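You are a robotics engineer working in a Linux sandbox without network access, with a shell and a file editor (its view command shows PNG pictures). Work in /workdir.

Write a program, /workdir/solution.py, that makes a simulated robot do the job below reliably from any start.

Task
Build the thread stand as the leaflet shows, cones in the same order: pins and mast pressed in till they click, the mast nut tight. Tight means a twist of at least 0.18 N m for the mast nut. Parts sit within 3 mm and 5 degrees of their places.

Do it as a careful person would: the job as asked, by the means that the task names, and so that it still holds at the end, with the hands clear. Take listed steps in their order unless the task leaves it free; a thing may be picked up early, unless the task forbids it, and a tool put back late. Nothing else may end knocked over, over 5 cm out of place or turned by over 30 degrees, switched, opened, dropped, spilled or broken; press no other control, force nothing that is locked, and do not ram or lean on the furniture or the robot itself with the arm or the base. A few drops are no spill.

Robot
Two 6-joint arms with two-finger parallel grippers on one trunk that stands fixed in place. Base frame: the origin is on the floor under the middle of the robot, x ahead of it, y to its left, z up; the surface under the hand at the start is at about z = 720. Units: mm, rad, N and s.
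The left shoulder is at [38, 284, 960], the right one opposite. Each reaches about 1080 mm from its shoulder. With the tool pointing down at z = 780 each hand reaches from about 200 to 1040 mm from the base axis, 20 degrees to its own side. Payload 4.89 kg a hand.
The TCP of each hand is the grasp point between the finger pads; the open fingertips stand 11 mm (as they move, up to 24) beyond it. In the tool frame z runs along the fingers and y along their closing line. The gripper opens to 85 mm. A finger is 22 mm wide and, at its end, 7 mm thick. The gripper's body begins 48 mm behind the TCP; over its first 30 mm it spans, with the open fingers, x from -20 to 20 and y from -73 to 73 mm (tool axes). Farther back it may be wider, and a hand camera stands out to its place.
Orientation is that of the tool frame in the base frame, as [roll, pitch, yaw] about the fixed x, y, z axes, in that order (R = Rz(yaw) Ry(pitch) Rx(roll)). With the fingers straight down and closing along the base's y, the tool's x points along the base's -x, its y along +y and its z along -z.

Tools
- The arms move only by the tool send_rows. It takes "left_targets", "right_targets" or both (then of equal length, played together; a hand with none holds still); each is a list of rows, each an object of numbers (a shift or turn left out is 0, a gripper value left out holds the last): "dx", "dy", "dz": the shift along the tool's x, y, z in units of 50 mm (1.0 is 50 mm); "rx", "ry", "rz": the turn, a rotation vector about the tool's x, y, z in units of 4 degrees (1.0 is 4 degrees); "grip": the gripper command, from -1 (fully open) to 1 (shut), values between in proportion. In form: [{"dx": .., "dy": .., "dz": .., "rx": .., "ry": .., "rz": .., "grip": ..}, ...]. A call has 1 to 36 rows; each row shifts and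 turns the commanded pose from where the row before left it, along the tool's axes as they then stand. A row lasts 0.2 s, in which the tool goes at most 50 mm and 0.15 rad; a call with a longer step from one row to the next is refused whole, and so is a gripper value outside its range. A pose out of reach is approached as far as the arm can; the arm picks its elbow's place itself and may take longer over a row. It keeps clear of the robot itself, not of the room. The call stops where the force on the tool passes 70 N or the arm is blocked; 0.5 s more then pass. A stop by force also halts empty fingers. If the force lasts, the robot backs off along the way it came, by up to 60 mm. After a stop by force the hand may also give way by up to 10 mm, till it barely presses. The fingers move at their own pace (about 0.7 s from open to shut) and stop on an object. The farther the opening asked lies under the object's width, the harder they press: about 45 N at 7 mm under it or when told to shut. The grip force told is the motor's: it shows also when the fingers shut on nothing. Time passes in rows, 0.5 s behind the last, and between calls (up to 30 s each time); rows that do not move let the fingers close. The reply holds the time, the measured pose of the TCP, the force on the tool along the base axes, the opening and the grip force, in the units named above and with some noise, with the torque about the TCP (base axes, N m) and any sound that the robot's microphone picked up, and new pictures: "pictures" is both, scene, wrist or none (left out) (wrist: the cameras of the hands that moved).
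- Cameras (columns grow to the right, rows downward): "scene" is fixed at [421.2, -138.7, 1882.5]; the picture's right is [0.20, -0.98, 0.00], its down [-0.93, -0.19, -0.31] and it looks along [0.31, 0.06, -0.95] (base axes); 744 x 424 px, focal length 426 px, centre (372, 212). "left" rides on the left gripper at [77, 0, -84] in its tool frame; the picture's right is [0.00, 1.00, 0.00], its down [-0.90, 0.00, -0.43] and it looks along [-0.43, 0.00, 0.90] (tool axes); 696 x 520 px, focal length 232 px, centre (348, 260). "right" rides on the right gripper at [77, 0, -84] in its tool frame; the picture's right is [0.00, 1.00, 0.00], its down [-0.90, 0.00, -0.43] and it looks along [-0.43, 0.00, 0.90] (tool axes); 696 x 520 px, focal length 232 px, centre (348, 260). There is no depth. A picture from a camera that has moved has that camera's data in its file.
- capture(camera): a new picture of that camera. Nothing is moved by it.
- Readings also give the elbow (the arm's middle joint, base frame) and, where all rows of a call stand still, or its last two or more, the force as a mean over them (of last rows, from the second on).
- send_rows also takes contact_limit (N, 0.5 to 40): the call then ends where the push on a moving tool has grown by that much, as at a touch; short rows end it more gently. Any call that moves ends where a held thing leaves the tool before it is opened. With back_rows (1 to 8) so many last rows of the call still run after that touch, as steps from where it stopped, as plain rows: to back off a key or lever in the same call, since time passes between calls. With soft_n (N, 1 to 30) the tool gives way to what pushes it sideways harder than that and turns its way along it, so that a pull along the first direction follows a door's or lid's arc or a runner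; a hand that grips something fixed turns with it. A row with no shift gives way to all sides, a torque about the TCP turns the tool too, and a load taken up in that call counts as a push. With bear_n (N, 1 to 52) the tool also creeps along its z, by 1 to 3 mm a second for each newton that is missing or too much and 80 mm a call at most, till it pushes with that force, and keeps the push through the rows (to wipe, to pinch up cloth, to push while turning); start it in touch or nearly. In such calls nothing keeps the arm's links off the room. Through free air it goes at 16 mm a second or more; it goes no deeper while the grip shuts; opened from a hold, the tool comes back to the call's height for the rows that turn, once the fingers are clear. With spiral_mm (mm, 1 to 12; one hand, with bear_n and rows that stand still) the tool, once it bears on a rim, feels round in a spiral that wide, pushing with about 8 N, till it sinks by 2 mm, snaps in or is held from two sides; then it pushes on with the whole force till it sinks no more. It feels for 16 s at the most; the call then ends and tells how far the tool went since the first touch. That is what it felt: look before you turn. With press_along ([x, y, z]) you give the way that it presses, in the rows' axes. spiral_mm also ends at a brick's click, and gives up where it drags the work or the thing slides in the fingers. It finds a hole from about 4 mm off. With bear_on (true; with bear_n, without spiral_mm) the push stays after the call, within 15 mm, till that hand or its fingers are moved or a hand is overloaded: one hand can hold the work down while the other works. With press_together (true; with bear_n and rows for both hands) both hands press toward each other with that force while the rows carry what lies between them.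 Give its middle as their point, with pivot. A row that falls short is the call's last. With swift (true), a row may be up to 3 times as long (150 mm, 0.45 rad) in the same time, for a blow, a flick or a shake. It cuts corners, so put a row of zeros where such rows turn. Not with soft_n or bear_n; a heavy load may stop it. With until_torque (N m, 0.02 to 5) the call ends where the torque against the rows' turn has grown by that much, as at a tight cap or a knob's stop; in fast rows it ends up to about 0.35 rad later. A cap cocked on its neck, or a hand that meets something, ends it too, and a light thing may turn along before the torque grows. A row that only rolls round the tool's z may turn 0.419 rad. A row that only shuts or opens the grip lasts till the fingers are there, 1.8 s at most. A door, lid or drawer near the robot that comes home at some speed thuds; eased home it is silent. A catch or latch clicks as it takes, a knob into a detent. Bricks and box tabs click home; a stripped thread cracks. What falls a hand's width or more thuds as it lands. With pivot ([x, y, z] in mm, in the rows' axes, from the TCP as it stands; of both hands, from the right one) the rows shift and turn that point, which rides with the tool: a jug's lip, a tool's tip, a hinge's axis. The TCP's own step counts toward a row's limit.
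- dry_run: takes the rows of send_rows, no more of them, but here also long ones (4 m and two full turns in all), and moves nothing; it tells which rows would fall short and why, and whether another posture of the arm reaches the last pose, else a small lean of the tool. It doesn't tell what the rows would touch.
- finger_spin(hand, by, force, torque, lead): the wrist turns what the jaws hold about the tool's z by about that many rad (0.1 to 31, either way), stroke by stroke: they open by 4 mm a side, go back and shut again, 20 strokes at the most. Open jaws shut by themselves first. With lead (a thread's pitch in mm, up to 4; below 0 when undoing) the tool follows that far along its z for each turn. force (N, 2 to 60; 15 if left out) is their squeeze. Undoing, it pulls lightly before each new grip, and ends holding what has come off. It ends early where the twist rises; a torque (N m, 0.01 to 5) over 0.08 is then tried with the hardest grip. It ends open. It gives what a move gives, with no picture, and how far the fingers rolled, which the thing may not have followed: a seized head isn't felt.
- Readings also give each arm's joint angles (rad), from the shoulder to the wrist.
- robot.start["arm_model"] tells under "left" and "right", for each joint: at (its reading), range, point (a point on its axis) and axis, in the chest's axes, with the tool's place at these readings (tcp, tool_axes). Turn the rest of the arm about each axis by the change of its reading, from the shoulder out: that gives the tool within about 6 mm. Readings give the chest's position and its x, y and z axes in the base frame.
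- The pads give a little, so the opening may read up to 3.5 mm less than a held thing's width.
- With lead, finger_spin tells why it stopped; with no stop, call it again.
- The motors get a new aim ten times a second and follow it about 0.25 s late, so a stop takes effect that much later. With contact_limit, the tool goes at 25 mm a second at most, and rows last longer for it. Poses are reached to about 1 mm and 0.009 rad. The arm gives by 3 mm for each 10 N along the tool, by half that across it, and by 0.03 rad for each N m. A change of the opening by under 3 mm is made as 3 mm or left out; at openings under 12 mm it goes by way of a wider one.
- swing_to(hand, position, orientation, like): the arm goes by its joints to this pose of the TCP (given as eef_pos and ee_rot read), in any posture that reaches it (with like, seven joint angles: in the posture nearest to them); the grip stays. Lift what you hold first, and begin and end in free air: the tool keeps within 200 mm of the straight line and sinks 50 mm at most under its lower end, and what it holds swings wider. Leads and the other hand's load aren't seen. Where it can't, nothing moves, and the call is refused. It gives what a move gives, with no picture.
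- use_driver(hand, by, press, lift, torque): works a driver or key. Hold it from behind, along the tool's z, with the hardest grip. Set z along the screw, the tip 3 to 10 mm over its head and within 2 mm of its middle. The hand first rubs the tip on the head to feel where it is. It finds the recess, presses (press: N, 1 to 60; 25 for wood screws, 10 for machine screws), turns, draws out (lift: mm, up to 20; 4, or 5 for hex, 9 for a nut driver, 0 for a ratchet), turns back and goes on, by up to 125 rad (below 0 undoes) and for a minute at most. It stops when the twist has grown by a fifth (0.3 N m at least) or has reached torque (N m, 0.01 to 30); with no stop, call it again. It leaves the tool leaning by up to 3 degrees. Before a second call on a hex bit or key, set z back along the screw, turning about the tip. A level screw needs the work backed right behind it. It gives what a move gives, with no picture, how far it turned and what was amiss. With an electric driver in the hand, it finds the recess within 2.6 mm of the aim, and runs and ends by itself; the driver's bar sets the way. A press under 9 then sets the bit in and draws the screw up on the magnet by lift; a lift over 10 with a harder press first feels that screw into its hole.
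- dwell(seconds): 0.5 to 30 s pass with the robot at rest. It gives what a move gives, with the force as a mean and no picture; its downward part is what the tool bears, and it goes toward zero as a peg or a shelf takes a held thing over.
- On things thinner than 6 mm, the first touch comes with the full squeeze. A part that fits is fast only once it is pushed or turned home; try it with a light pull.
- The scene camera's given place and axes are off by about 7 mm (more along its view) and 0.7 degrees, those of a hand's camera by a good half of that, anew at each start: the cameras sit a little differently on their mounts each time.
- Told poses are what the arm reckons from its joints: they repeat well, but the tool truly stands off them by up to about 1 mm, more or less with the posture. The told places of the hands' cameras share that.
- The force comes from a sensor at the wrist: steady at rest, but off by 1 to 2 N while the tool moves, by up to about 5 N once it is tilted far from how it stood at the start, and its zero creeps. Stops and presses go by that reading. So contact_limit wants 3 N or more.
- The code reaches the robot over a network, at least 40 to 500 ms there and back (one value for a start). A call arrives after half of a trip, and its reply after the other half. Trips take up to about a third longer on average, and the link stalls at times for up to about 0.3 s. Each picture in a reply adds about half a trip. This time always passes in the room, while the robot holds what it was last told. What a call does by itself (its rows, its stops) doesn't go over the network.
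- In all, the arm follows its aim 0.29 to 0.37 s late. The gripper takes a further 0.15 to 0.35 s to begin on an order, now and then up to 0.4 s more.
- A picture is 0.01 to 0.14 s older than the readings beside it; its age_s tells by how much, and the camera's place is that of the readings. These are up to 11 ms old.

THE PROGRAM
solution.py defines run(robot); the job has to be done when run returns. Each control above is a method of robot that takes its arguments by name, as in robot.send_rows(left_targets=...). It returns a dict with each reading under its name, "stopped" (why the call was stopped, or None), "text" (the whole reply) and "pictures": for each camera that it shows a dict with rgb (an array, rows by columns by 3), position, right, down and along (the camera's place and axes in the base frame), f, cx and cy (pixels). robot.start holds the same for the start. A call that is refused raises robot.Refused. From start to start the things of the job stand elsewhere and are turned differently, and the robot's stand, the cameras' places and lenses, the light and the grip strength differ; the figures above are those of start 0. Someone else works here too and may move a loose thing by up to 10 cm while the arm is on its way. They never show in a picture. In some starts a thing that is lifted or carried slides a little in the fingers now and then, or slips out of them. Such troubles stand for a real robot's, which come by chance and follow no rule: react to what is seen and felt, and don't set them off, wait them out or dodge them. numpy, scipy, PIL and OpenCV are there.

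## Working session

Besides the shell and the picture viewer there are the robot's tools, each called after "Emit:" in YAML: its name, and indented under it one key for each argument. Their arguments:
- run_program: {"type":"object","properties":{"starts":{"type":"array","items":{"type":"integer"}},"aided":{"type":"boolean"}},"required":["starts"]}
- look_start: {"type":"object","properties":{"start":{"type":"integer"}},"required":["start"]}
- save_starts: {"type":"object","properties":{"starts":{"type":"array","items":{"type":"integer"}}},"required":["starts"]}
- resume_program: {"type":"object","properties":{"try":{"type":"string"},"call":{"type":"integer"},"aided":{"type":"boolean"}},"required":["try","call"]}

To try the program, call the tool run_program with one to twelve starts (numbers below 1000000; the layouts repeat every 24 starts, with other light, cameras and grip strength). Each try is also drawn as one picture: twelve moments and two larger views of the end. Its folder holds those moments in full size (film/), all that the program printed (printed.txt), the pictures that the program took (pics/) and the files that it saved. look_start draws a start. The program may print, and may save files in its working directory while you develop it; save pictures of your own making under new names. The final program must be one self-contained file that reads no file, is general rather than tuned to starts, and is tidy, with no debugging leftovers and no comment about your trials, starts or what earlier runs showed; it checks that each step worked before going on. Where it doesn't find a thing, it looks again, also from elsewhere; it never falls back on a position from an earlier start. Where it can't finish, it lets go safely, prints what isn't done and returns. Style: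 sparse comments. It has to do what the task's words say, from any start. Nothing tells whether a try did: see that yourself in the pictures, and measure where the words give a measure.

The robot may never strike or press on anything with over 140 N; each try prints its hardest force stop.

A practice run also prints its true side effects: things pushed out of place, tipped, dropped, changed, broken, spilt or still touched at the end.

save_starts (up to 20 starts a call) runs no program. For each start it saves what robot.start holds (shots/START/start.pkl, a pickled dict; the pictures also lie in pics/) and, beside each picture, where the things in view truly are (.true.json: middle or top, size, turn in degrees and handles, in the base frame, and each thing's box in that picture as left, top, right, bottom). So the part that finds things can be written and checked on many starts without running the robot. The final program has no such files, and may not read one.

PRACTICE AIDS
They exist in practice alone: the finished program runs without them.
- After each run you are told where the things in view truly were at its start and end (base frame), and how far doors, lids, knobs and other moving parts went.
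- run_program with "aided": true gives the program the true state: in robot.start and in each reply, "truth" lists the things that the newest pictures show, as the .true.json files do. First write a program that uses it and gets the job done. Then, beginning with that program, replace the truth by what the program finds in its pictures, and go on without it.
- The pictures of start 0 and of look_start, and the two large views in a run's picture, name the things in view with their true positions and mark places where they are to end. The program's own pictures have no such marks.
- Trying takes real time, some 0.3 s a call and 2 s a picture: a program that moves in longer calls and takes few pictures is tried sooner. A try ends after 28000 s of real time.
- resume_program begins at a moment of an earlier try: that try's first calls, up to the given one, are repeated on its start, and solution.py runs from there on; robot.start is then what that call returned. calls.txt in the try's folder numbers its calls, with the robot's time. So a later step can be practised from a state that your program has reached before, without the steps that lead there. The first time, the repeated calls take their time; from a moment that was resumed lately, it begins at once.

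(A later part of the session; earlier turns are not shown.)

```bash
cd /workdir; cat src/c_vision.py src/d_find.py
```

```text
# ---------------------------------------------------------------- seeing

class View:
    """A hand camera's picture, with the hand itself masked out."""

    def __init__(self, picture, arm):
        self.arm, self.tool, self.width = arm, (arm.p, arm.R), arm.width
        self.load = hulls_of(arm.load()) if arm.held else []
        self.rgb = picture["rgb"].astype(np.float32)
        u, _, v = np.linalg.svd(np.array([picture[k] for k in ("right", "down", "along")], float))
        self.told = np.array(picture["position"], float), u @ v
        self.f, self.centre = picture["f"], np.array([picture["cx"], picture["cy"]]) - 0.5
        self.fresh = 1.0
        self.refresh()

    def correct(self, fix):
        eye, axes = self.told
        self.eye, self.axes = eye + fix[:3] @ axes, Rotation.from_rotvec(fix[3:] / 100).as_matrix() @ axes

    def refresh(self):
        self.correct(self.arm.camera_fix)
        p, R = self.tool
        fingers = self.cover([h @ R.T + p for h in hand_hulls(self.width)], 3 if self.arm.table else 20)
        self.hand = fingers | self.cover(self.load, 5)

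    def project(self, points):
        d = (points - self.eye) @ self.axes.T
        return self.centre + self.f * d[..., :2] / np.maximum(d[..., 2:], 1.0)

    def rays(self, pixels):
        xy = (pixels - self.centre) / self.f
        return unit(np.concatenate([xy, np.ones_like(xy[..., :1])], -1) @ self.axes)

    def cover(self, hulls, grow=0):
        mask = np.zeros(self.rgb.shape[:2], np.uint8)
        for points in hulls:
            if ((points - self.eye) @ self.axes[2]).min() > 5:
                cv2.fillConvexPoly(mask, cv2.convexHull(self.project(points).round().astype(np.int32)), 1)
        if grow:
            mask = cv2.dilate(mask, np.ones((2 * abs(grow) + 1,) * 2, np.uint8))
        return mask > 0

    def shows(self, points, hidden=None):
        hidden = self.hand if hidden is None else hidden
        u, v = np.moveaxis(self.project(points).round().astype(int), -1, 0)
        height, width = hidden.shape
        inside = (u > 3) & (u < width - 4) & (v > 3) & (v < height - 4) & ((points - self.eye) @ self.axes[2] > 20)
        return inside & ~hidden[v.clip(0, height - 1), u.clip(0, width - 1)]

    def sample(self, image, points):
        pixels = self.project(points).astype(np.float32)
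        return cv2.remap(image, pixels[..., 0], pixels[..., 1], cv2.INTER_LINEAR)

    def tones(self):
        """Lightness, redness and yellowness, as log ratios to the table top."""
        r, g, b = np.moveaxis(np.log((self.rgb + 6) / (self.arm.table_colour + 6)), -1, 0).astype(np.float32)
        return g, r - g, g - b

    def news(self, earlier, gone, known):
        """This view, weighted by how it differs from an earlier one, or else from its own background."""
        now = np.log(self.rgb + 10)
        then = np.log(cv2.medianBlur(self.rgb.astype(np.uint8), 101) + np.float32(10))
        if earlier:
            pixels = np.dstack(np.indices(self.hand.shape)[::-1])
            old = np.log(earlier.sample(earlier.rgb, self.eye + 450 * self.rays(pixels)) + 10)
            same = ~(self.hand | earlier.hand | self.cover(hulls_of(*gone), 5))
            then[same] = old[same] + np.median(now[same] - old[same], 0)
        view = copy.copy(self)
        change = np.maximum(now - cv2.dilate(then, None), cv2.erode(then, None) - now).max(2)
        view.fresh, view.hand = step_up(change, 0.05, 0.2), self.hand | self.cover(hulls_of(*known), 2)
        return view


def hulls_of(*things):
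    return [thing.to_world(np.r_[piece.low, piece.high]) for thing in things for piece in thing.kind.pieces]


def outline_edges(piece, eye):
    low, high = piece.low, piece.high
    next_low, next_high = np.roll(low, -1, 0), np.roll(high, -1, 0)
    facing = (np.cross(next_low - low, high - low) * (eye - low)).sum(1) > 0
    top, bottom, sides = facing != (eye[2] > high[0, 2]), facing != (eye[2] < low[0, 2]), facing != np.roll(facing, 1)
    sides &= isinstance(piece, Round) or high[0, 2] - low[0, 2] > 50
    return np.r_[high[top], low[bottom], low[sides]], np.r_[next_high[top], next_low[bottom], high[sides]]


def edge_points(view, thing, hidden):
    """Points on the edges that the view should show: place, direction, inner side and contrast."""
    kind, eye = thing.kind, (view.eye - thing.p) @ thing.R
    loops = [(loop, np.roll(loop, -1, 0), loop.mean(0), contrast, hidden)
             for loop, contrast in kind.marks if eye[2] > loop[0, 2] + 0.25 * norm(eye - loop[0])]
    if kind.outline is not None:
        hulls = hulls_of(thing)
        for i, piece in enumerate(kind.pieces):
            behind = hidden | view.cover(hulls[:i] + hulls[i + 1:], 1)
            loops.append((*outline_edges(piece, eye), np.r_[piece.low, piece.high].mean(0), kind.outline, behind))
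    found = [np.zeros((0, 4, 3))]
    for starts, ends, middle, contrast, mask in loops:
        for a, b in zip(starts, ends):
            length = norm(b - a)
            n = int(np.clip(length / 3, 1, 24))
            rim = 0.1 if length > 50 else 0.15
            points = a + (b - a) * (rim + (1 - 2 * rim) * (np.arange(n)[:, None] + 0.5) / n)
            points = points[view.shows(thing.to_world(points), mask)]
            found.append(np.stack(np.broadcast_arrays(points, (b - a) / length, middle, contrast), 1))
    return np.concatenate(found)


def find_edges(view, thing, edges, reach):
    """Where the picture has these edges, within reach pixels of the thing's present pose."""
    points, along, middles, contrast = np.moveaxis(edges, 1, 0)
    pixels = view.project(thing.to_world(points))
    across = unit(view.project(thing.to_world(points + 0.1 * along)) - pixels)[:, ::-1] * [1, -1]
    across *= np.sign((across * (pixels - view.project(thing.to_world(middles)))).sum(1))[:, None]
    steps = np.arange(-reach - 2, reach + 2.01, 0.25)
    line = (pixels[:, None] + across[:, None] * steps[:, None]).astype(np.float32)
    colours = cv2.remap(view.rgb, line[..., 0], line[..., 1], cv2.INTER_CUBIC, borderMode=cv2.BORDER_REPLICATE)
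    fall = -4 * gaussian_filter1d(colours * (140 / view.arm.table_colour), 2.5, axis=1, order=1)[:, 7:-7]
    strength = np.where(contrast.any(1)[:, None], (fall * contrast[:, None]).sum(2), norm(fall, axis=2) / 1.7)
    steps, inner = steps[8:-8], strength[:, 1:-1]
    peaks = (inner >= strength[:, :-2]) & (inner > strength[:, 2:]) & (inner > 2.0)
    merit = np.where(peaks, inner * (1 - 0.5 * (steps / reach) ** 2), 0)
    i, k = np.arange(len(edges)), merit.argmax(1)
    a, b, c = strength[i, k], strength[i, k + 1], strength[i, k + 2]
    offset = steps[k] + 0.125 * (a - c) / np.minimum(a - 2 * b + c, -1e-6)
    ok = peaks.any(1)
    return points[ok], (pixels + across * offset[:, None])[ok], across[ok], b[ok]


def on_table(thing, x):
    """Free to slide and, where that shows, to turn."""
    turn = x[2] / 100 * (not (thing.kind.round and abs(thing.axis[2]) > 0.98))
    return Thing(thing.kind, thing.p + [x[0], x[1], 0], spin(turn) @ thing.R, thing.colour)


def in_space(thing, x):
    turn = Rotation.from_rotvec(thing.R @ (x[3:] * [1, 1, not thing.kind.round]) / 100).as_matrix()
    return thing.carried(thing.middle - turn @ thing.middle + x[:3], turn)


def fit(views, thing, reaches=(6, 4, 2.5, 1.5), free=on_table, leeway=(20, 20, 20), blockers=(), strict=False):
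    """Fits the thing's edges to the views; returns it with the share of its edges that match.

    If strict, faint edges count less, and so do edges that all face one way, as the table's own do."""
    x, leeway = np.zeros(len(leeway)), np.array(leeway, float)
    hidden = [v.hand | v.cover(hulls_of(*blockers), 2) for v in views]
    for reach in reaches:
        now = free(thing, x)
        sought = [(v, edge_points(v, now, h)) for v, h in zip(views, hidden)]
        found = [(v, *find_edges(v, now, e, reach)) for v, e in sought if len(e)]
        total = sum(len(e) for _, e in sought)
        if sum(len(f[1]) for f in found) < 8:
            return thing, 0.0

        def misses(y):
            trial = free(thing, y)
            return np.concatenate([((v.project(trial.to_world(p)) - q) * n).sum(1) for v, p, q, n, _ in found])

        strength = np.concatenate([f[4] for f in found])
        weights = np.sqrt(np.minimum(strength / 10, 1))
        x = least_squares(lambda y: np.r_[misses(y) * weights, 0.3 * y / leeway], x,
                          loss="cauchy", f_scale=0.3 * reach, max_nfev=25).x
    thing, match = free(thing, x), 0.0
    for view, points, pixels, across, strength in found:
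        points = thing.to_world(points)
        close = abs(((view.project(points) - pixels) * across).sum(1)) < 0.5 + 0.7 * view.f / norm(points - view.eye, axis=1)
        votes = close * np.minimum(strength / (12 if strict else 5), 1)
        match += votes.sum() - strict * 0.7 * norm(votes @ across)
    return thing, match / max(total, 60 if strict else 16)


class Plan:
    """The table from above, on a grid."""

    def __init__(self, middle=(760, 0), half=(440, 780), cell=2.0):
        self.cell = cell
        x, y = (np.arange(m - h, m + h, cell) for m, h in zip(middle, half))
        self.xy = np.stack(np.meshgrid(x, y, indexing="ij"), -1)

    def level(self, z):
        return np.dstack([self.xy, np.full(self.xy.shape[:2], z)])

    def blend(self, views, feature, z, match=None):
        """A feature of the pictures laid on the level z and averaged; steep, near views count most."""
        points, total, weights = self.level(z), 0, 1e-9
        for view in views:
            image = view.sample((feature(*view.tones()) * view.fresh).astype(np.float32), points)
            weight = view.shows(points).astype(np.float32)
            if match is not None:
                image = likeness(image, match)
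                weight = cv2.erode(weight, np.ones(match.shape, np.uint8), borderValue=0)
            weight *= ((view.eye[2] - z) / norm(points - view.eye, axis=-1)) ** 3
            total, weights = total + image * weight, weights + weight
        return (total / weights).astype(np.float32)

    def stencil(self, reach, pattern, yaw=0.0):
        steps = np.arange(-(reach // self.cell), reach // self.cell + 1) * self.cell
        x, y = np.meshgrid(steps, steps, indexing="ij")
        c, s = np.cos(yaw), np.sin(yaw)
        return cv2.GaussianBlur(pattern(c * x + s * y, c * y - s * x).astype(np.float32), (3, 3), 0.6)

    def contrast(self, image, reach, inside, around, yaw=0.0):
        a, b = self.stencil(reach, inside, yaw), self.stencil(reach, around, yaw)
        return cv2.filter2D(image, -1, a / a.sum() - b / b.sum(), borderType=cv2.BORDER_CONSTANT)

    def best_turns(self, image, reach, inside, around, degrees):
        """For each cell, the greatest contrast and the yaw that gives it."""
        scores = np.array([self.contrast(image, reach, inside, around, yaw) for yaw in np.radians(degrees)])
        return scores.max(0), np.radians(degrees)[scores.argmax(0)]

    def peaks(self, score, least, spacing, most=8):
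        score = score.copy()
        for _ in range(most):
            cell = np.unravel_index(score.argmax(), score.shape)
            if score[cell] < least:
                return
            yield self.xy[cell], cell
            score[norm(self.xy - self.xy[cell], axis=-1) < spacing] = -1


def likeness(image, pattern):
    """Correlation with the pattern; faint texture scores low."""
    size, pattern = pattern.shape, (pattern - pattern.mean()) / pattern.std()
    spread = cv2.blur(image * image, size) - cv2.blur(image, size) ** 2
    return cv2.filter2D(image, -1, pattern / pattern.size) / np.sqrt(np.maximum(spread, 0) + 0.08 ** 2)


def lightness(light, red, yellow):
    return np.exp(light)


def find_guide(views, plan, z):
    """The guide, by the row of its four eyelets; z is the level of its underside."""
    ring = plan.stencil(10, lambda x, y: (np.hypot(x, y) > 3) & (np.hypot(x, y) < 7.3))
    best, guide = 0.5, None
    for view in views:
        score = plan.blend([view], lightness, z + 10, ring)
        for a, b in itertools.combinations([xy for xy, _ in plan.peaks(score, 0.4, 30, 12)], 2):
            if abs(norm(a - b) - 270) < 12:
                row = (a + b) / 2 + np.array(PLACES)[:, None] * unit(a - b)
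                merit = np.mean([score[norm(plan.xy - p, axis=-1) < 6].max(initial=0) for p in row])
                if merit > best:
                    yaw = wrap(np.arctan2(*(a - b)[::-1]) - np.pi / 2, np.pi)
                    best, guide = merit, Thing(GUIDE, np.r_[(a + b) / 2, z], spin(yaw))
    return guide


def eyelet(view, guess):
    """The pixel of the eyelet that lies near the guess, or None."""
    plan = Plan(guess[:2], (34, 34), 1.0)
    ring = plan.stencil(10, lambda x, y: (np.hypot(x, y) > 3) & (np.hypot(x, y) < 7.3))
    for xy, _ in plan.peaks(plan.blend([view], lightness, guess[2], ring), 0.6, 30, 1):
        ring, match = fit([view], Thing(EYELET, np.r_[xy, guess[2]]), (2.5, 1.5, 1.5))
        if match > 0.8:
            return view.project(ring.p)


def calibrate(views, guide):
    """Finds how the camera truly sits on the hand, and the level of the guide's eyelets."""
    marks = np.array([guide.at(0, y, 10) for y in PLACES])
    seen = [(view, k, eyelet(view, marks[k])) for view in views for k in range(4)]
    seen = [s for s in seen if s[2] is not None]
    if len(seen) < 10:
        raise Trouble("too few of the guide's eyelets were seen to check a hand camera")

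    def misses(x):
        for view in views:
            view.correct(x[:6])
        trial = on_table(guide, x[6:9])
        pixels = [view.project(trial.at(0, PLACES[k], 10 + x[9])) - pixel for view, k, pixel in seen]
        return np.concatenate(pixels + [0.01 * x])

    result = least_squares(misses, np.zeros(10), loss="soft_l1", f_scale=0.3)
    if np.median(abs(result.fun)) > 0.5:
        raise Trouble("the views of the guide do not agree")
    return result.x[:6], marks[0, 2] + result.x[9]


CONE_TONES = {"brown": (-1.0, 0.28, 0.31), "blue": (-0.66, -0.3, -0.31),
              "yellow": (-0.2, 0.26, 1.2), "white": (0.05, 0.02, 0.06)}


def tint(red, yellow, slack):
    return lambda _, r, y: np.exp(-((r - red) / slack) ** 2 - ((y - yellow) / (1.5 * slack)) ** 2)


def redness(light, red, yellow):
    return step_up(red, 0.45, 0.8)


def brassiness(light, red, yellow):
    return step_up(yellow, 0.5, 0.85)


def feltiness(light, red, yellow):
    return step_up(-light, 0.3, 0.55) * tint(0, 0, 0.12)(light, red, yellow)


def darkness(light, red, yellow):
    return step_up(-light, 0.2, 0.5) * tint(0, 0, 0.25)(light, red, yellow)


def creaminess(light, red, yellow):
    return step_up(light, -0.1, 0.15) * tint(0.03, 0.15, 0.06)(light, red, yellow)


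def woodiness(light, red, yellow):
    return tint(0.28, 0.48, 0.15)(light, red, yellow)


def paperiness(light, red, yellow):
    return step_up(light, -0.15, 0.1) * step_up(yellow, 0.01, 0.06) * step_up(-yellow, -0.3, -0.2)


def gleam(pixels):
    """Light streaks up to that wide, as run along a steel pin."""
    kernel = cv2.getStructuringElement(cv2.MORPH_ELLIPSE, (int(pixels) | 1,) * 2)
    return lambda light, *_: step_up(cv2.morphologyEx(cv2.GaussianBlur(light, (0, 0), 0.8), cv2.MORPH_TOPHAT, kernel),
                                     0.04, 0.25)


def bareness(light, red, yellow):
    return (abs(light) < 0.4) * (abs(red) < 0.1) * (abs(yellow) < 0.1)


def within(r0, r1):
    return lambda x, y: (np.hypot(x, y) >= r0) & (np.hypot(x, y) < r1)


def boxed(half_x, half_y, rim=0):
    inside = lambda x, y, more: (abs(x) < half_x + more) & (abs(y) < half_y + more)
    return lambda x, y: inside(x, y, rim) & ~inside(x, y, 2) if rim else inside(x, y, 0)


def nearest(views, point):
    """The closest views that show the point, all from one hand."""
    views = sorted((v for v in views if v.shows(point)), key=lambda v: norm(v.eye - point))
    return [v for v in views if v.arm is views[0].arm][:2]


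def colour_of(cone, views):
    points = cone.to_world(np.outer(np.arange(15, 90, 10), UP))
    tones = [np.stack([view.sample(t, points[None])[0] for t in view.tones()], 1)[view.shows(points)] for view in views]
    tone = np.median(np.concatenate(tones + [np.zeros((1, 3))]), 0)
    return min(CONE_TONES, key=lambda name: norm((tone - CONE_TONES[name]) * [0.2, 1, 0.7]))


def find_upright(kind, views, plan, z):
    """All round parts of this kind that stand on the level z, the best match first."""
    if kind is CONE:
        ring = plan.stencil(16, lambda x, y: within(10.8, 15)(x, y) + 0.5 * within(15, 30)(x, y))
        score = plan.blend(views, lightness, z + 116, ring)
    else:
        feature, level, hole, radius = {HOLDER: (redness, 22, 0, 19), NUT: (brassiness, 10, 0, 14),
                                        PAD: (feltiness, 7, 8, 28)}[kind]
        score = plan.contrast(plan.blend(views, feature, z + level), radius + 14,
                              within(hole, radius), within(radius + 3, radius + 12))
    found = []
    for xy, _ in plan.peaks(score, 0.33, 35):
        thing, match = fit(nearest(views, np.r_[xy, z + kind.height]), Thing(kind, np.r_[xy, z]))
        if match > 0.42:
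            thing.colour = colour_of(thing, views) if kind is CONE else ""
            found.append((match, thing))
    return [thing for _, thing in sorted(found, key=lambda f: -f[0])]


def pad_board(pads, z):
    """The board and its pedestals, from the pads that lie on them."""
    things = [Thing(PEDESTAL, np.r_[pad.p[:2], z]) for pad in pads]
    if len(pads) == 4:
        corners = np.array([pad.p[0] + 1j * pad.p[1] for pad in pads])
        middle = corners.mean()
        yaw = np.angle(-((corners - middle) ** 4).sum()) / 4
        things.append(Thing(BOARD, np.array([middle.real, middle.imag, z]), spin(yaw)))
    return things


def find_slab(kind, views, plan, z):
    """The base or the rack."""
    slab = kind.pieces[0]
    half_x, half_y, _ = slab.half
    image = plan.blend(views, creaminess if kind is BASE else woodiness, z + slab.z_top)
    score, yaw = plan.best_turns(image, np.hypot(half_x, half_y) + 20, boxed(half_x, half_y),
                                 boxed(half_x, half_y, 16), range(-90, 90, 3))
    for xy, cell in plan.peaks(score, 0.25, 100, 2):
        near = nearest(views, np.r_[xy, z + slab.z_top])
        fits = [fit(near, Thing(kind, np.r_[xy, z], spin(yaw[cell] + turn)), (8, 5, 3, 2, 1.5))
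                for turn in ((0,) if kind is BASE else (0, np.pi))]
        thing, match = max(fits, key=lambda f: f[1])
        if match > 0.45:
            return thing


def find_leaflet(views, plan, z, base):
    """By the step from the table to the paper along its lower edge."""
    image = plan.blend(views, paperiness, z) * (plan.xy[..., 0] > base.p[0] + 60)
    strip = lambda x, y: (x > 0) & (x < 32) & (abs(y) < 212)
    around = lambda x, y: (x > -24) & (x < 32) & (abs(y) < 270) & ~((x > 0) & (abs(y) < 220))
    score, yaw = plan.best_turns(image, 272, strip, around, range(-30, 31, 2))
    for xy, cell in plan.peaks(score, 0.15, 100, 1):
        return fit(views, Thing(LEAFLET, np.r_[xy, z], spin(yaw[cell])), (20, 12, 6, 3))[0]


def look_of(part):
    if part.kind is CONE:
        return tint(*CONE_TONES[part.colour][1:], 0.25)
    return {PAD: feltiness, HOLDER: redness, GUIDE: darkness, NUT: brassiness}.get(part.kind, tint(0, 0.05, 0.3))


def guess_strays(part, views, bench):
    """Poses in which a part like this may have come to rest, each with a score."""
    plan, guesses = Plan(((bench.wall + 430) / 2, 0), ((bench.wall - 390) / 2, 780)), []
    for posture, floor in itertools.product(part.kind.postures, (0, 18)):
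        half_x, half_y, half_z = np.ptp(part.kind.skin @ posture.T, axis=0) / 2
        image = plan.blend(views, look_of(part), bench.z + floor + half_z)
        score, yaw = plan.best_turns(image, np.hypot(half_x, half_y) + 14, boxed(half_x, half_y),
                                     boxed(half_x, half_y, 12), np.arange(0, 180, min(300 / half_x, 15)))
        for xy, cell in plan.peaks(score, 0.12, 50, 5):
            turns = (0, np.pi) if half_x > 40 else np.radians(np.arange(0, 360, 30))
            for guess in (bench.rest(part, posture, xy, yaw[cell] + turn) for turn in turns):
                if not any(norm(guess.p - g.p) < 3 and norm((guess.R - g.R)[:, 2 if g.kind.round else slice(3)]) < 0.1
                           for _, g in guesses):
                    guesses.append((score[cell], guess))
    return guesses


def novelty(thing, news):
    """How much the pictures have changed where the thing's upper part would show."""
    points = thing.skin[thing.skin[:, 2] > thing.middle[2]]
    changes = [view.sample(view.fresh.astype(np.float32), points[None])[0][view.shows(points)] for view in news]
    return np.concatenate(changes + [[0.3]]).mean()


def trace_pin(guess, views, bench, spread):
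    """Lays a pin on the gleam near the guess; spread gives how far along, across and up (mm), in yaw and in slope."""
    known = hulls_of(*[t for t in bench.things if t.kind in PARTS + (LEAFLET,) and t is not guess])
    images = [gleam(2 + 10 * v.f / norm(v.eye - guess.middle))(*v.tones()) * ~(v.hand | v.cover(known))
              for v in views]
    images = [cv2.GaussianBlur(image, (0, 0), 1) for image in images]
    along, weights = np.r_[np.linspace(-42, 42, 15), -57, -50, 50, 57], np.r_[np.ones(15), -np.ones(4) / 2] / 15
    yaw, rng = np.arctan2(guess.axis[1], guess.axis[0]), np.random.default_rng(0)
    poses = np.r_[0, 0, 0, yaw, np.arcsin(guess.axis[2])] + spread * rng.normal(size=(4000, 5))
    for shrink in 0.6 ** np.arange(2, 10):
        axes = heading(poses[:, 3]) * np.cos(poses[:, 4:]) + UP * np.sin(poses[:, 4:])
        points = (guess.middle + poses[:, :3] @ spin(yaw).T)[:, None] + axes[:, None] * along[:, None]
        points[..., 2] += np.maximum(bench.ground(points[:, :15]) + 5 - points[:, :15, 2], 0).max(1, keepdims=True)
        match = np.mean([view.sample(image, points + 2.5 * UP) for view, image in zip(views, images)], 0) @ weights
        best = np.argsort(0.008 * points[:, 7, 2] - match)[:30]
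        poses = np.repeat(poses[best], 40, 0) + shrink * np.array(spread) * rng.normal(size=(1200, 5))
    axis = axes[best[0]]
    side = unit(np.cross(UP, axis))
    return Thing(PIN, points[best[0], 7] - 45 * axis, np.c_[np.cross(side, axis), side, axis]), match[best[0]]


def refit(thing, views, bench, blockers=()):
    """Corrects the pose of a thing that should be about where it was."""
    if thing.kind is PIN:
        return trace_pin(thing, views, bench, (3, 3, 0, 0.04, 0))
    return fit(views, thing, blockers=blockers)


def recognise(guesses, views, bench):
    """The guess that suits the views best, fitted to them, and how well it does."""
    if not views:
        return guesses[0], 0.0
    low = min(guess.middle[2] for guess in guesses)
    blockers = [t for t in bench.things if t.kind in PARTS and t.at(0, 0, t.kind.height)[2] > low + 10]

    def fitted(guess, reaches=(10, 6, 3, 1.5), *freedom):
        return fit(views, guess, reaches, *freedom, blockers=blockers, strict=True)

    fits, loose = [], [guess for guess in guesses if not guess.on]
    for guess in [guess for guess in guesses if guess.on]:
        exposed, bias = (Thing(PIN_TOP, guess.p), -0.05) if guess.kind is PIN else (guess, 0.04)
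        found, match = fitted(exposed, (8, 5, 3, 1.5))
        fits.append((guess, (match + bias) * (apart(found.p, guess.p) < 9)))
    if loose and loose[0].kind is PIN:
        traced = [trace_pin(guess, views, bench, (18, 9, 6, 0.2, 0.25)) for guess in loose[:3]]
        for spread in ((25, 9, 6, 0.2, 0.25), (20, 3, 3, 0.05, 0.1)):
            traced.append(trace_pin(max(traced, key=lambda f: f[1])[0], views, bench, spread))
        fits += [(pin, match - 0.2) for pin, match in traced]
    elif loose:
        flat = [fitted(guess) for guess in loose]
        best = max(flat, key=lambda f: f[1])[0]
        line = heading(best.lengthwise)
        length = np.ptp(best.skin @ line)
        for slide in np.arange(12, 0.45 * length * (length > 80), 12):
            flat += [fitted(best.shifted(s * slide * line)) for s in (-1, 1)]
        for level, _ in sorted(flat, key=lambda f: -f[1])[:6]:
            part, match = fitted(level, (5, 3, 2, 1.5), in_space, (10,) * 6)
            if (part.skin[:, 2] - bench.ground(part.skin, -2)).min() > -4 and norm(part.middle - level.middle) < 25:
                fits.append((part, match - 0.07))
        fits += flat
    return max(fits, key=lambda f: f[1])
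```

```bash
cd /workdir; cat src/e_plan.py
```

```text
# ---------------------------------------------------------------- planning

@dataclass(eq=False)
class Grip:
    width: float  # between the pads
    floor: float  # how far down the part the fingertips reach, from its underside
    leans: tuple  # of the hand against the part's axis, in degrees
    turn: float = 0.0  # the hand's yaw against the part's
    pinch: float = 13.0  # how far under its width the jaws are sent
    give: float = 4.0  # how far the part and the pads yield
    cost: float = 0.0
    shift: float = 0.0  # off the middle of a bar
    play: float = 20.0  # how much wider than the part the jaws open

    @property
    def opening(self):
        return self.width + self.play


@dataclass
class Way:
    """How an arm can hold a part where it stands."""
    cost: float
    arm: Arm = None
    part: Thing = None
    hold: tuple = None  # grip and lean
    q: np.ndarray = None


@dataclass
class Seat:
    level: float  # of the part's underside over the table
    entry: float  # how far the part slides on or in
    hover: float  # the height over the seat at which it is brought
    caught: float  # the height under which it must have found its way
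    step: float  # between tries round the aim


LEANS = (0, 10, 20, 30, 40, 50, 58, 66)
GRIPS = {
    BASE: [Grip(26, 27, (0,), ACROSS)],
    PIN: [Grip(10, 48, LEANS + (76, 100, 125)), Grip(10, 28, (50, 66, 90), cost=2),
          Grip(10, 66, (50, 66, 90), cost=2), Grip(10, 0, (90, 125), cost=4),
          *[Grip(10, floor, (50, 90), cost=7, play=10) for floor in (0, 28, 48, 66)]],
    PAD: [Grip(56, -3, (0, 10, 20, 30, 50), pinch=8, give=9, play=12)],
    HOLDER: [Grip(24, 25.5, LEANS), Grip(40, 4, (45, 60, 90, 135), cost=4)],
    CONE: [Grip(29.5, 101.5, LEANS), Grip(49, 55, (50, 66, 90, 120), give=6, cost=4)],
    MAST: [Grip(18, 150, (45, 55, 66)), Grip(10, 150, (45, 55, 66), ACROSS, cost=3),
           Grip(18, 110, (90, 125), cost=3), Grip(18, 170, (90, 125), cost=6), Grip(18, 30, (55, 90), cost=6)],
    GUIDE: [Grip(22, -6, (0, 10, 20, 30, 40), ACROSS),
            *[Grip(22, -6, (0, 30, 55), ACROSS, cost=6, shift=y, play=12) for y in (-130, -70, 70, 130)]],
    NUT: [Grip(27.6, 3, (0, 10, 20, 30, 40, 50)), Grip(27.6, -3, (90,), cost=3)],
    FINGERTIPS: [Grip(0, 1.5, (0, 20, 35, 50), play=0)],
}
SEATS = {PIN: Seat(6, 12, 44, 8, 3), PAD: Seat(18, 78, 92, 25, 3), HOLDER: Seat(25, 71, 85, 16, 2.2),
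         CONE: Seat(25, 71, 85, 16, 3.5), MAST: Seat(18.5, 26, 58, 18, 2.5), GUIDE: Seat(233.5, 21, 35, 4, 1.3),
         NUT: Seat(243.5, 11, 22, 14, 1.5)}


def holds_for(kind):
    return [(grip, np.radians(lean)) for grip in GRIPS[kind]
            for lean in sorted({s * lean for lean in grip.leans for s in (1, -1)})]


def pitch_of(part, yaw):
    """How far the part's axis is tipped towards the heading."""
    return np.arctan2(heading(yaw) @ part.axis, part.axis[2])


def closing_line(part, grip):
    """The line along which the jaws must close, or None if any level one will do."""
    if not part.kind.round:
        return part.R @ heading(grip.turn + np.pi / 2)
    return unit(np.cross(UP, part.axis)) if abs(part.axis[2]) < 0.98 else None


def squared_up(part, grip, yaw):
    """The yaw nearest to this one at which the pads lie flat on the part."""
    line = closing_line(part, grip)
    return yaw if line is None else yaw + wrap(np.arctan2(-line[0], line[1]) - yaw, np.pi)


def as_held(part, grip, arm):
    """The part in the tool's frame, once the jaws have centred it."""
    local, side = part.seen_from(arm.p, arm.R), np.array([0, 1.0, 0])
    along = max(grip.floor, 0) + 11
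    axis = unit(local.axis * (1 - side))
    return Thing(part.kind, local.at(0, 0, along) * (1 - side) - along * axis,
                 np.c_[np.cross(side, axis), side, axis] @ spin(-grip.turn), part.colour)


def holding(arm, place, yaw, height):
    """The pose that holds the arm's load at this height over a place."""
    if not place.kind.round or not place.upright:
        yaw = squared_up(place, arm.hold[0], yaw)
    lean = np.arctan2(-arm.held.axis[0], -arm.held.axis[2])
    q = np.array([0, 0, 0, yaw, wrap(lean - pitch_of(place, yaw))])
    return moved(q, place.p + height * UP - tool_axes(q) @ arm.held.p)


def backed_off(q, distance):
    """Away from a grasp, such that the camera keeps a clear view of the part."""
    return np.where(q[..., 4:] > 0, moved(q, distance * UP), withdrawn(q, distance))


class Bench:
    """What is known to stand on the table."""

    def __init__(self):
        self.z, self.wall, self.things = 720.0, np.inf, []
        self.seats = []  # the parts still to be mounted, as they are to stand, in their order
        self.failed = []  # poses at which something went wrong

    def all(self, kind):
        return [thing for thing in self.things if thing.kind is kind]

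    def one(self, kind):
        return next(iter(self.all(kind)), None)

    def loose(self, kind):
        return [thing for thing in self.all(kind) if not thing.mounted]

    def fill(self, seat):
        self.seats.remove(seat)
        self.things.append(seat)

    def put(self, thing, found):
        """Notes where the thing was found; what it carries goes along."""
        for rider in self.things + self.seats:
            if rider.on is thing:
                self.put(rider, rider.seen_from(thing.p, thing.R).carried(found.p, found.R))
        thing.p, thing.R = found.p, found.R

    def having(self, things):
        bench = copy.copy(self)
        bench.things = things
        return bench

    def ground(self, points, margin=0.0):
        """The level of what lies under the points."""
        level = np.full(points.shape[:-1], self.z)
        for thing in self.things:
            if thing.kind in FLAT or thing.kind is PAD and thing.mounted:
                near = apart(points, thing.p) < thing.kind.radius + margin
                local = (points[near] - thing.p) @ thing.R
                for piece in thing.kind.pieces:
                    top = thing.p[2] + piece.high[0, 2]
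                    level[near] = np.maximum(level[near], (piece.beside(local) < margin) * top)
        return level

    def rest(self, part, posture, xy, yaw):
        """A part like this one, let down over xy till it lies as low as it can."""
        turns = np.array([spin(yaw) @ pitched(slope) @ posture for slope in np.radians(np.arange(-24, 24.1, 0.5))])
        half = UP * part.kind.height / 2
        points = np.einsum("sij,nj->sni", turns, part.kind.skin - half) + np.r_[xy, 0]
        levels = (self.ground(points, -3) - points[..., 2]).max(1)
        k = levels.argmin()
        return Thing(part.kind, np.r_[xy, levels[k]] - turns[k] @ half, turns[k], part.colour)

    def spheres(self, arm, q, width, load=None):
        links, local = arm.links(q), hand_spheres(width)
        if load is not None:
            local = np.r_[local, np.c_[load.skin, np.zeros(len(load.skin))]]
        hand = q[..., None, :3] + np.einsum("...ij,kj->...ki", links["axes"], local[:, :3])
        fore = [links["bend"] + (links["elbow"] - links["bend"]) * s for s in np.linspace(0, 0.6, 5)]
        limb = np.stack([(links["wrist"] + links["bend"]) / 2, links["bend"] - 30 * links["link"],
                         fore[0] + links["outward"] * 60, *[point + links["outward"] * 127 for point in fore]], -2)
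        return np.concatenate([hand, limb], -2), np.r_[local[:, 3], 52, 52, 56, [62] * len(fore)]

    def clearance(self, arm, q, width, load=None):
        """Empty fingertips may come down on the table and on flat things; the rest of the arm may not."""
        centres, radii = self.spheres(arm, q, width, load)
        radii = np.broadcast_to(radii, centres.shape[:-1])
        tips = (radii < 10) & (load is None)
        gaps = np.minimum(np.where(tips, np.inf, centres[..., 2] - self.z), self.wall - centres[..., 0])
        for thing in self.things:
            near = ((centres - thing.p) ** 2).sum(-1) < (thing.kind.radius + radii + 40) ** 2
            least = np.where(tips[near] & (thing.kind in FLAT), radii[near] + 3, -np.inf)
            gaps[near] = np.minimum(gaps[near], np.maximum(thing.distance(centres[near]), least))
        return (gaps - radii).min(-1)

    def rate(self, arm, path, width):
        """The cost of working along paths of poses, each from the pose path[0]."""
        links, q = arm.links(path), path[0]
        ok = links["ok"].all(0) & (abs(links["roll"]).max(0) < MAX_ROLL - 0.08) & (abs(q[..., 4]) < 1.4)
        gap = np.full(ok.shape, -1.0)
        gap[ok] = self.clearance(arm, path[:, ok], width).min(0)
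        cost = (np.maximum(24 - gap, 0) / 10) ** 2 + (np.maximum(links["stretch"].max(0) - 780, 0) / 20) ** 2
        cost += 2 * abs(q[..., 4]) + 0.1 * abs(links["roll"][0])
        for failed in self.failed:
            cost += 3 * np.exp(-(((q - failed) / [50, 50, 50, 0.5, 0.4]) ** 2).sum(-1))
        return np.where(gap > 2, cost, np.inf)

    def grasp_poses(self, part, grip, yaws, leans):
        """Poses by lean and yaw in which the part's axis runs across the pads, and which of them reach it."""
        lean, pitch = np.array(leans)[:, None, None], pitch_of(part, yaws)[:, None]
        q = np.zeros((len(leans), len(yaws), 5))
        q[..., 3], q[..., 4:] = yaws, wrap(lean - pitch)
        axes = tool_axes(q)
        depth = 8.8 * np.clip(lean / 0.8, -1, 1) * abs(np.cos(lean))
        depth += np.clip(grip.width / 3, 6, 13) * np.sign(lean) * step_up(abs(lean), 0.8, 1.6)
        tip = part.at(0, grip.shift, 0) + part.axis * (grip.floor + 11 * abs(np.sin(lean)))
        tip = tip + depth * (heading(yaws) * np.cos(pitch) - UP * np.sin(pitch))
        q[..., :3] = tip - fingertip(grip.width) * axes[..., 2]
        outline = np.einsum("...ij,kj->...ki", axes, finger_points(grip.width, grip.opening))
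        points = np.concatenate([backed_off(q, far)[..., None, :3] + outline for far in (0, 15, 30)], -2)
        others = self.having([t for t in self.things if t.kind is not PEDESTAL or apart(t.p, part.p) > 6])
        lift = np.maximum(others.ground(points, 1.5) + 1 - points[..., 2], 0).max(-1)
        q[..., 2] += lift
        taken = part.at(0, grip.shift, min(grip.floor + 11, part.kind.height))
        return q, (lift == 0) | (points[..., 2].min(-1) + lift < taken[2] - 2.2)

    def rise(self, part):
        """How far the part must go straight up to come free."""
        threaded = any(t.kind in PRESSED and t.mounted and apart(t.p, part.p) < 8 for t in self.things)
        return SEATS[part.kind].hover if part.kind in PRESSED or threaded and part.kind in SEATS else 20

    def ways(self, arm, part, holds, placing=False):
        """The best way for each of the holds."""
        around = self.having([t for t in self.things if t is not part and not (t.mounted and apart(t.p, part.p) < 6)])
        rise, ways = self.rise(part), []
        for grip, group in itertools.groupby(holds, key=lambda hold: hold[0]):
            leans, line = [lean for _, lean in group], closing_line(part, grip)
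            yaws = arm.bearing(part.p) + np.radians(np.arange(-180, 181, 12))
            askew = 0 * yaws
            if line is not None:
                askew = np.repeat(np.radians((-28, -14, 0, 14, 28) if part.kind.round and not placing else (0,)), 3)
                yaws = squared_up(part, grip, arm.bearing(part.p)) + askew + np.resize((-np.pi, 0, np.pi), len(askew))
            q, ok = self.grasp_poses(part, grip, yaws, leans)
            away = withdrawn(q, self.way_out(part)) if placing else backed_off(q, 70)
            path = np.stack([q, moved(q, UP * rise / 2), moved(q, UP * rise), (q + away) / 2, away])
            cost = around.rate(arm, path, grip.opening) + grip.cost + 20 * askew ** 2
            if part.mounted:
                ok &= (abs(q[..., 4]) < {NUT: 0.01, PAD: 0.6}.get(part.kind, 1.4)) & (grip.shift == 0)
            cost[~ok | (line is not None and abs(line[2]) > 0.6)] = np.inf
            ways += [Way(c.min(), arm, part, (grip, lean), poses[c.argmin()]) for c, poses, lean in zip(cost, q, leans)]
        return ways

    @staticmethod
    def way_out(part):
        return {MAST: 45, NUT: 22}.get(part.kind, 30)

    def transfer(self, arms, parts, places):
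        """The cheapest pair of ways, to take and to give, that brings a part to a place of its colour."""
        best, holds = (Way(np.inf), Way(np.inf)), holds_for(parts[0].kind)
        for arm in arms:
            takes = [way for part in parts for way in self.ways(arm, part, holds) if way.cost < np.inf]
            usable = [hold for hold in holds if any(take.hold == hold for take in takes)]
            gives = [way for place in places for way in self.ways(arm, place, usable, True)]
            pairs = [(a, b) for a in takes for b in gives if a.hold == b.hold and a.part.colour == b.part.colour]
            best = min([best] + pairs, key=total_cost)
        return best

    def shoves(self, arm, part):
        """Ways to push a part clear of what hems it in, with shut fingertips, each with its stroke."""
        around, skin = self.having([t for t in self.things if t is not part]), part.skin

        def room(shift):
            points = skin + shift + UP
            return np.min([self.wall - points[:, 0]] + [t.distance(points) for t in around.things], 0)

        def worth(stroke):
            free = min(room(stroke * share).min() for share in np.linspace(0.1, 1, 8)) > min(room(0).min(), 0) - 1
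            return min(np.percentile(room(stroke), 55), 30) / 2 - stroke[0] / 60 - norm(stroke) / 60 if free else -np.inf

        for face in part.lengthwise + ACROSS * np.arange(4):
            stroke = max((far * heading(face) for far in (45, 90, 135, 180)), key=worth)
            back = skin[skin @ heading(face) < (skin @ heading(face)).min() + 1.5]
            for offset in range(-8, 9, 2) if worth(stroke) > -np.inf else ():
                p = np.r_[back[:, :2].mean(0), back[:, 2].min()] + spin(face) @ [-20, offset, 0]
                tips = Thing(FINGERTIPS, p, spin(face + ACROSS))
                for way in self.ways(arm, tips, holds_for(FINGERTIPS)):
                    if way.cost < np.inf:
                        path = between(way.q, moved(way.q, stroke + 12 * heading(face)), 25)
                        cost = way.cost + around.rate(arm, path[:, None], 0)[0] + abs(offset) / 3 - worth(stroke)
                        yield Way(cost, arm, part, q=way.q), path[-1, :3] - way.q[:3]

    def free_spots(self, part, views):
        """Places on the bare table where the part can be put down."""
        plan = Plan((self.one(BASE).p[0] - 80, 0), (230, 420), 10.0)
        room = np.min([t.distance(plan.level(self.z + 3)) for t in self.things if t is not part], 0)
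        room = np.minimum(room, 100) * (cv2.erode(plan.blend(views, bareness, self.z), np.ones((5, 5))) > 0.6)
        bias = 0.04 * apart(plan.xy, np.array([600, 0])) + 0.03 * apart(plan.xy, part.p)
        for posture in part.kind.postures[:2]:
            half_x, half_y, _ = np.ptp(part.kind.skin @ posture.T, axis=0) / 2
            yaws = (0,) if posture is STANDING else np.radians((0, 45, 90, 135) if part.kind is GUIDE else (90, 180, 270))
            for yaw in yaws:
                shape = plan.stencil(half_x + 20, boxed(half_x + 5, half_y + 5), yaw) > 0.3
                least = cv2.erode(room, shape.astype(np.uint8), borderValue=0)
                for xy, _ in plan.peaks(np.where(least > 25, least + 50 - bias, 0), 1, 90, 10 // len(yaws)):
                    yield self.rest(part, posture, xy, yaw)

    def vantage(self, arm, point, direction, nearest):
        """The way to look down at the point from that side, from as near as is safe."""
        height, yaw, tilt = np.meshgrid(nearest + np.array([0, 50, 110, 180, 260]),
                                        arm.bearing(point) + np.radians(np.arange(-150, 151, 30)),
                                        (-0.6, -0.3, 0, 0.3, 0.6), indexing="ij")
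        sight = height[..., None] * (UP + 0.45 * heading(direction))
        q = np.concatenate([point + sight, np.stack([yaw, tilt], -1)], -1)
        axes = tool_axes(q)
        q[..., :3] -= axes @ CAMERA
        x, y, z = np.moveaxis(np.einsum("...ij,...i->...j", axes, -sight), -1, 0)
        cost = self.rate(arm, q[None], 85) + height / 60 + 0.5 * abs(yaw - arm.bearing(point))
        line = point + sight[..., None, :] * np.linspace(0.15, 0.8, 14)[:, None]
        cost += 4 * (np.min([t.distance(line) for t in self.things], 0).min(-1) < 6)
        cost[(x < -0.45 * z) | (x > 0.1 * z) | (abs(y) > 0.8 * z) | (q[..., 2] < self.z + 70)] = np.inf
        best = np.unravel_index(cost.argmin(), cost.shape)
        return Way(cost[best], arm, q=q[best])

    def climb(self, arm, q, level):
        """Up from q till the hand is that high over the table, drawing in where the arm is too short."""
        centres, radii = self.spheres(arm, q, arm.width)
        rise = max(self.z + level - (centres[:, 2] - radii).min(), 0)
        poses, inward = [q], -heading(arm.bearing(q))
        for _ in range(int(np.ceil(rise / 30))):
            q = moved(q, UP * rise / np.ceil(rise / 30))
            for _ in range(40):
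                if arm.links(q)["stretch"] < MAX_STRETCH - 4:
                    break
                q = moved(q, 4 * inward)
            poses.append(q)
        return poses

    def route(self, arm, goal, width):
        """A free way for an empty hand: the corners up and across, the corners down, and its least clearance."""
        best = (np.inf,)
        for level, pull in itertools.product((150, 200, 290), (0, 80, 200)):
            out, down = self.climb(arm, arm.aim, level), self.climb(arm, goal, level)[::-1]
            across = [moved(q, -pull * heading(arm.bearing(q))) for q in (out[-1], down[0]) if pull]
            corners = out + across + down
            poses = np.concatenate([between(a, b, 14, 0.07) for a, b in zip(corners, corners[1:])])
            if arm.links(poses)["ok"][5:].all():
                gaps = self.clearance(arm, poses, width)
                cost = (np.maximum(30 - gaps, 0) ** 2).sum() + 1e4 * (gaps < 1).sum() + 8 * len(poses)
                if cost < best[0]:
                    passing = gaps[2:-2].min(initial=np.inf)
                    best = (cost, out[1:] + across + down[:1], down[1:], passing)
        if best[0] == np.inf:
            raise Trouble(f"the {arm.side} arm has no free way to where it is needed")
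        return best[1:]

    def low_route(self, arm, goal):
        """The corners of a way that keeps the load low and clear of everything, and its least clearance."""
        routes = []
        for lag in (1, 4, 0.3):
            routes.append(self.lattice_route(arm, goal, lag))
            if routes[-1][1] > 2:
                break
        return max(routes, key=lambda route: route[1])

    def lattice_route(self, arm, goal, lag, cell=25.0):
        """With a lag over 1, the hand tilts late on its way."""
        rise = round((goal[2] - arm.aim[2]) / cell)
        line = np.r_[[arm.aim], between(arm.aim, moved(goal, -UP * rise * cell), cell, 0.12)]
        line[:, 4] = arm.aim[4] + (goal[4] - arm.aim[4]) * np.linspace(0, 1, len(line)) ** lag
        aside = heading(np.arctan2(*(goal - arm.aim)[1::-1]) + np.pi / 2)
        floors = list(range(min(rise, 0) - 4, max(rise, 0) + 8))
        q = line[:, None, None] + [[np.r_[cell * (j * aside + k * UP), 0, 0] for k in floors] for j in range(-7, 8)]
        heights = q[..., 2] + (tool_axes(q)[..., 2, :] @ arm.held.skin.T).min(-1) - self.z
        gaps, open_ = np.full(heights.shape, -99.0), arm.links(q)["ok"] & (heights > 0)
        gaps[open_] = self.clearance(arm, q[open_], arm.width, arm.held)
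        cost = 1 + abs(heights) / 40 + (np.maximum(30 - gaps, 0) / 6) ** 2 + 500 * (gaps < 6)
        nodes = cheapest_path(q * [1, 1, 1, 200, 200], cost, (0, 7, floors.index(0)), (len(line) - 1, 7, floors.index(rise)))
        return q[nodes][1:], gaps[nodes][1:-1].min(initial=np.inf)


def cheapest_path(points, cost, start, goal):
    """The indices of the path through a lattice that costs least, at this cost per length."""
    cells, edges = np.indices(cost.shape).reshape(3, -1).T, []
    for step in itertools.product((-1, 0, 1), repeat=3):
        a = cells[((cells + step >= 0) & (cells + step < cost.shape)).all(1)]
        a, b = tuple(a.T), tuple((a + step).T)
        edges.append([(norm(points[a] - points[b], axis=1) + 0.1) * (cost[a] + cost[b]),
                      np.ravel_multi_index(a, cost.shape), np.ravel_multi_index(b, cost.shape)])
    weights, a, b = (np.concatenate(column) for column in zip(*edges))
    onward = dijkstra(coo_matrix((weights, (a, b))), indices=np.ravel_multi_index(goal, cost.shape),
                      return_predecessors=True)[1]
    path = [np.ravel_multi_index(start, cost.shape)]
    while onward[path[-1]] >= 0:
        path.append(onward[path[-1]])
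    return np.unravel_index(path, cost.shape)


def cheapest(ways):
    return min(ways, key=lambda way: way.cost, default=Way(np.inf))


def total_cost(ways):
    return sum(way.cost for way in ways)
```

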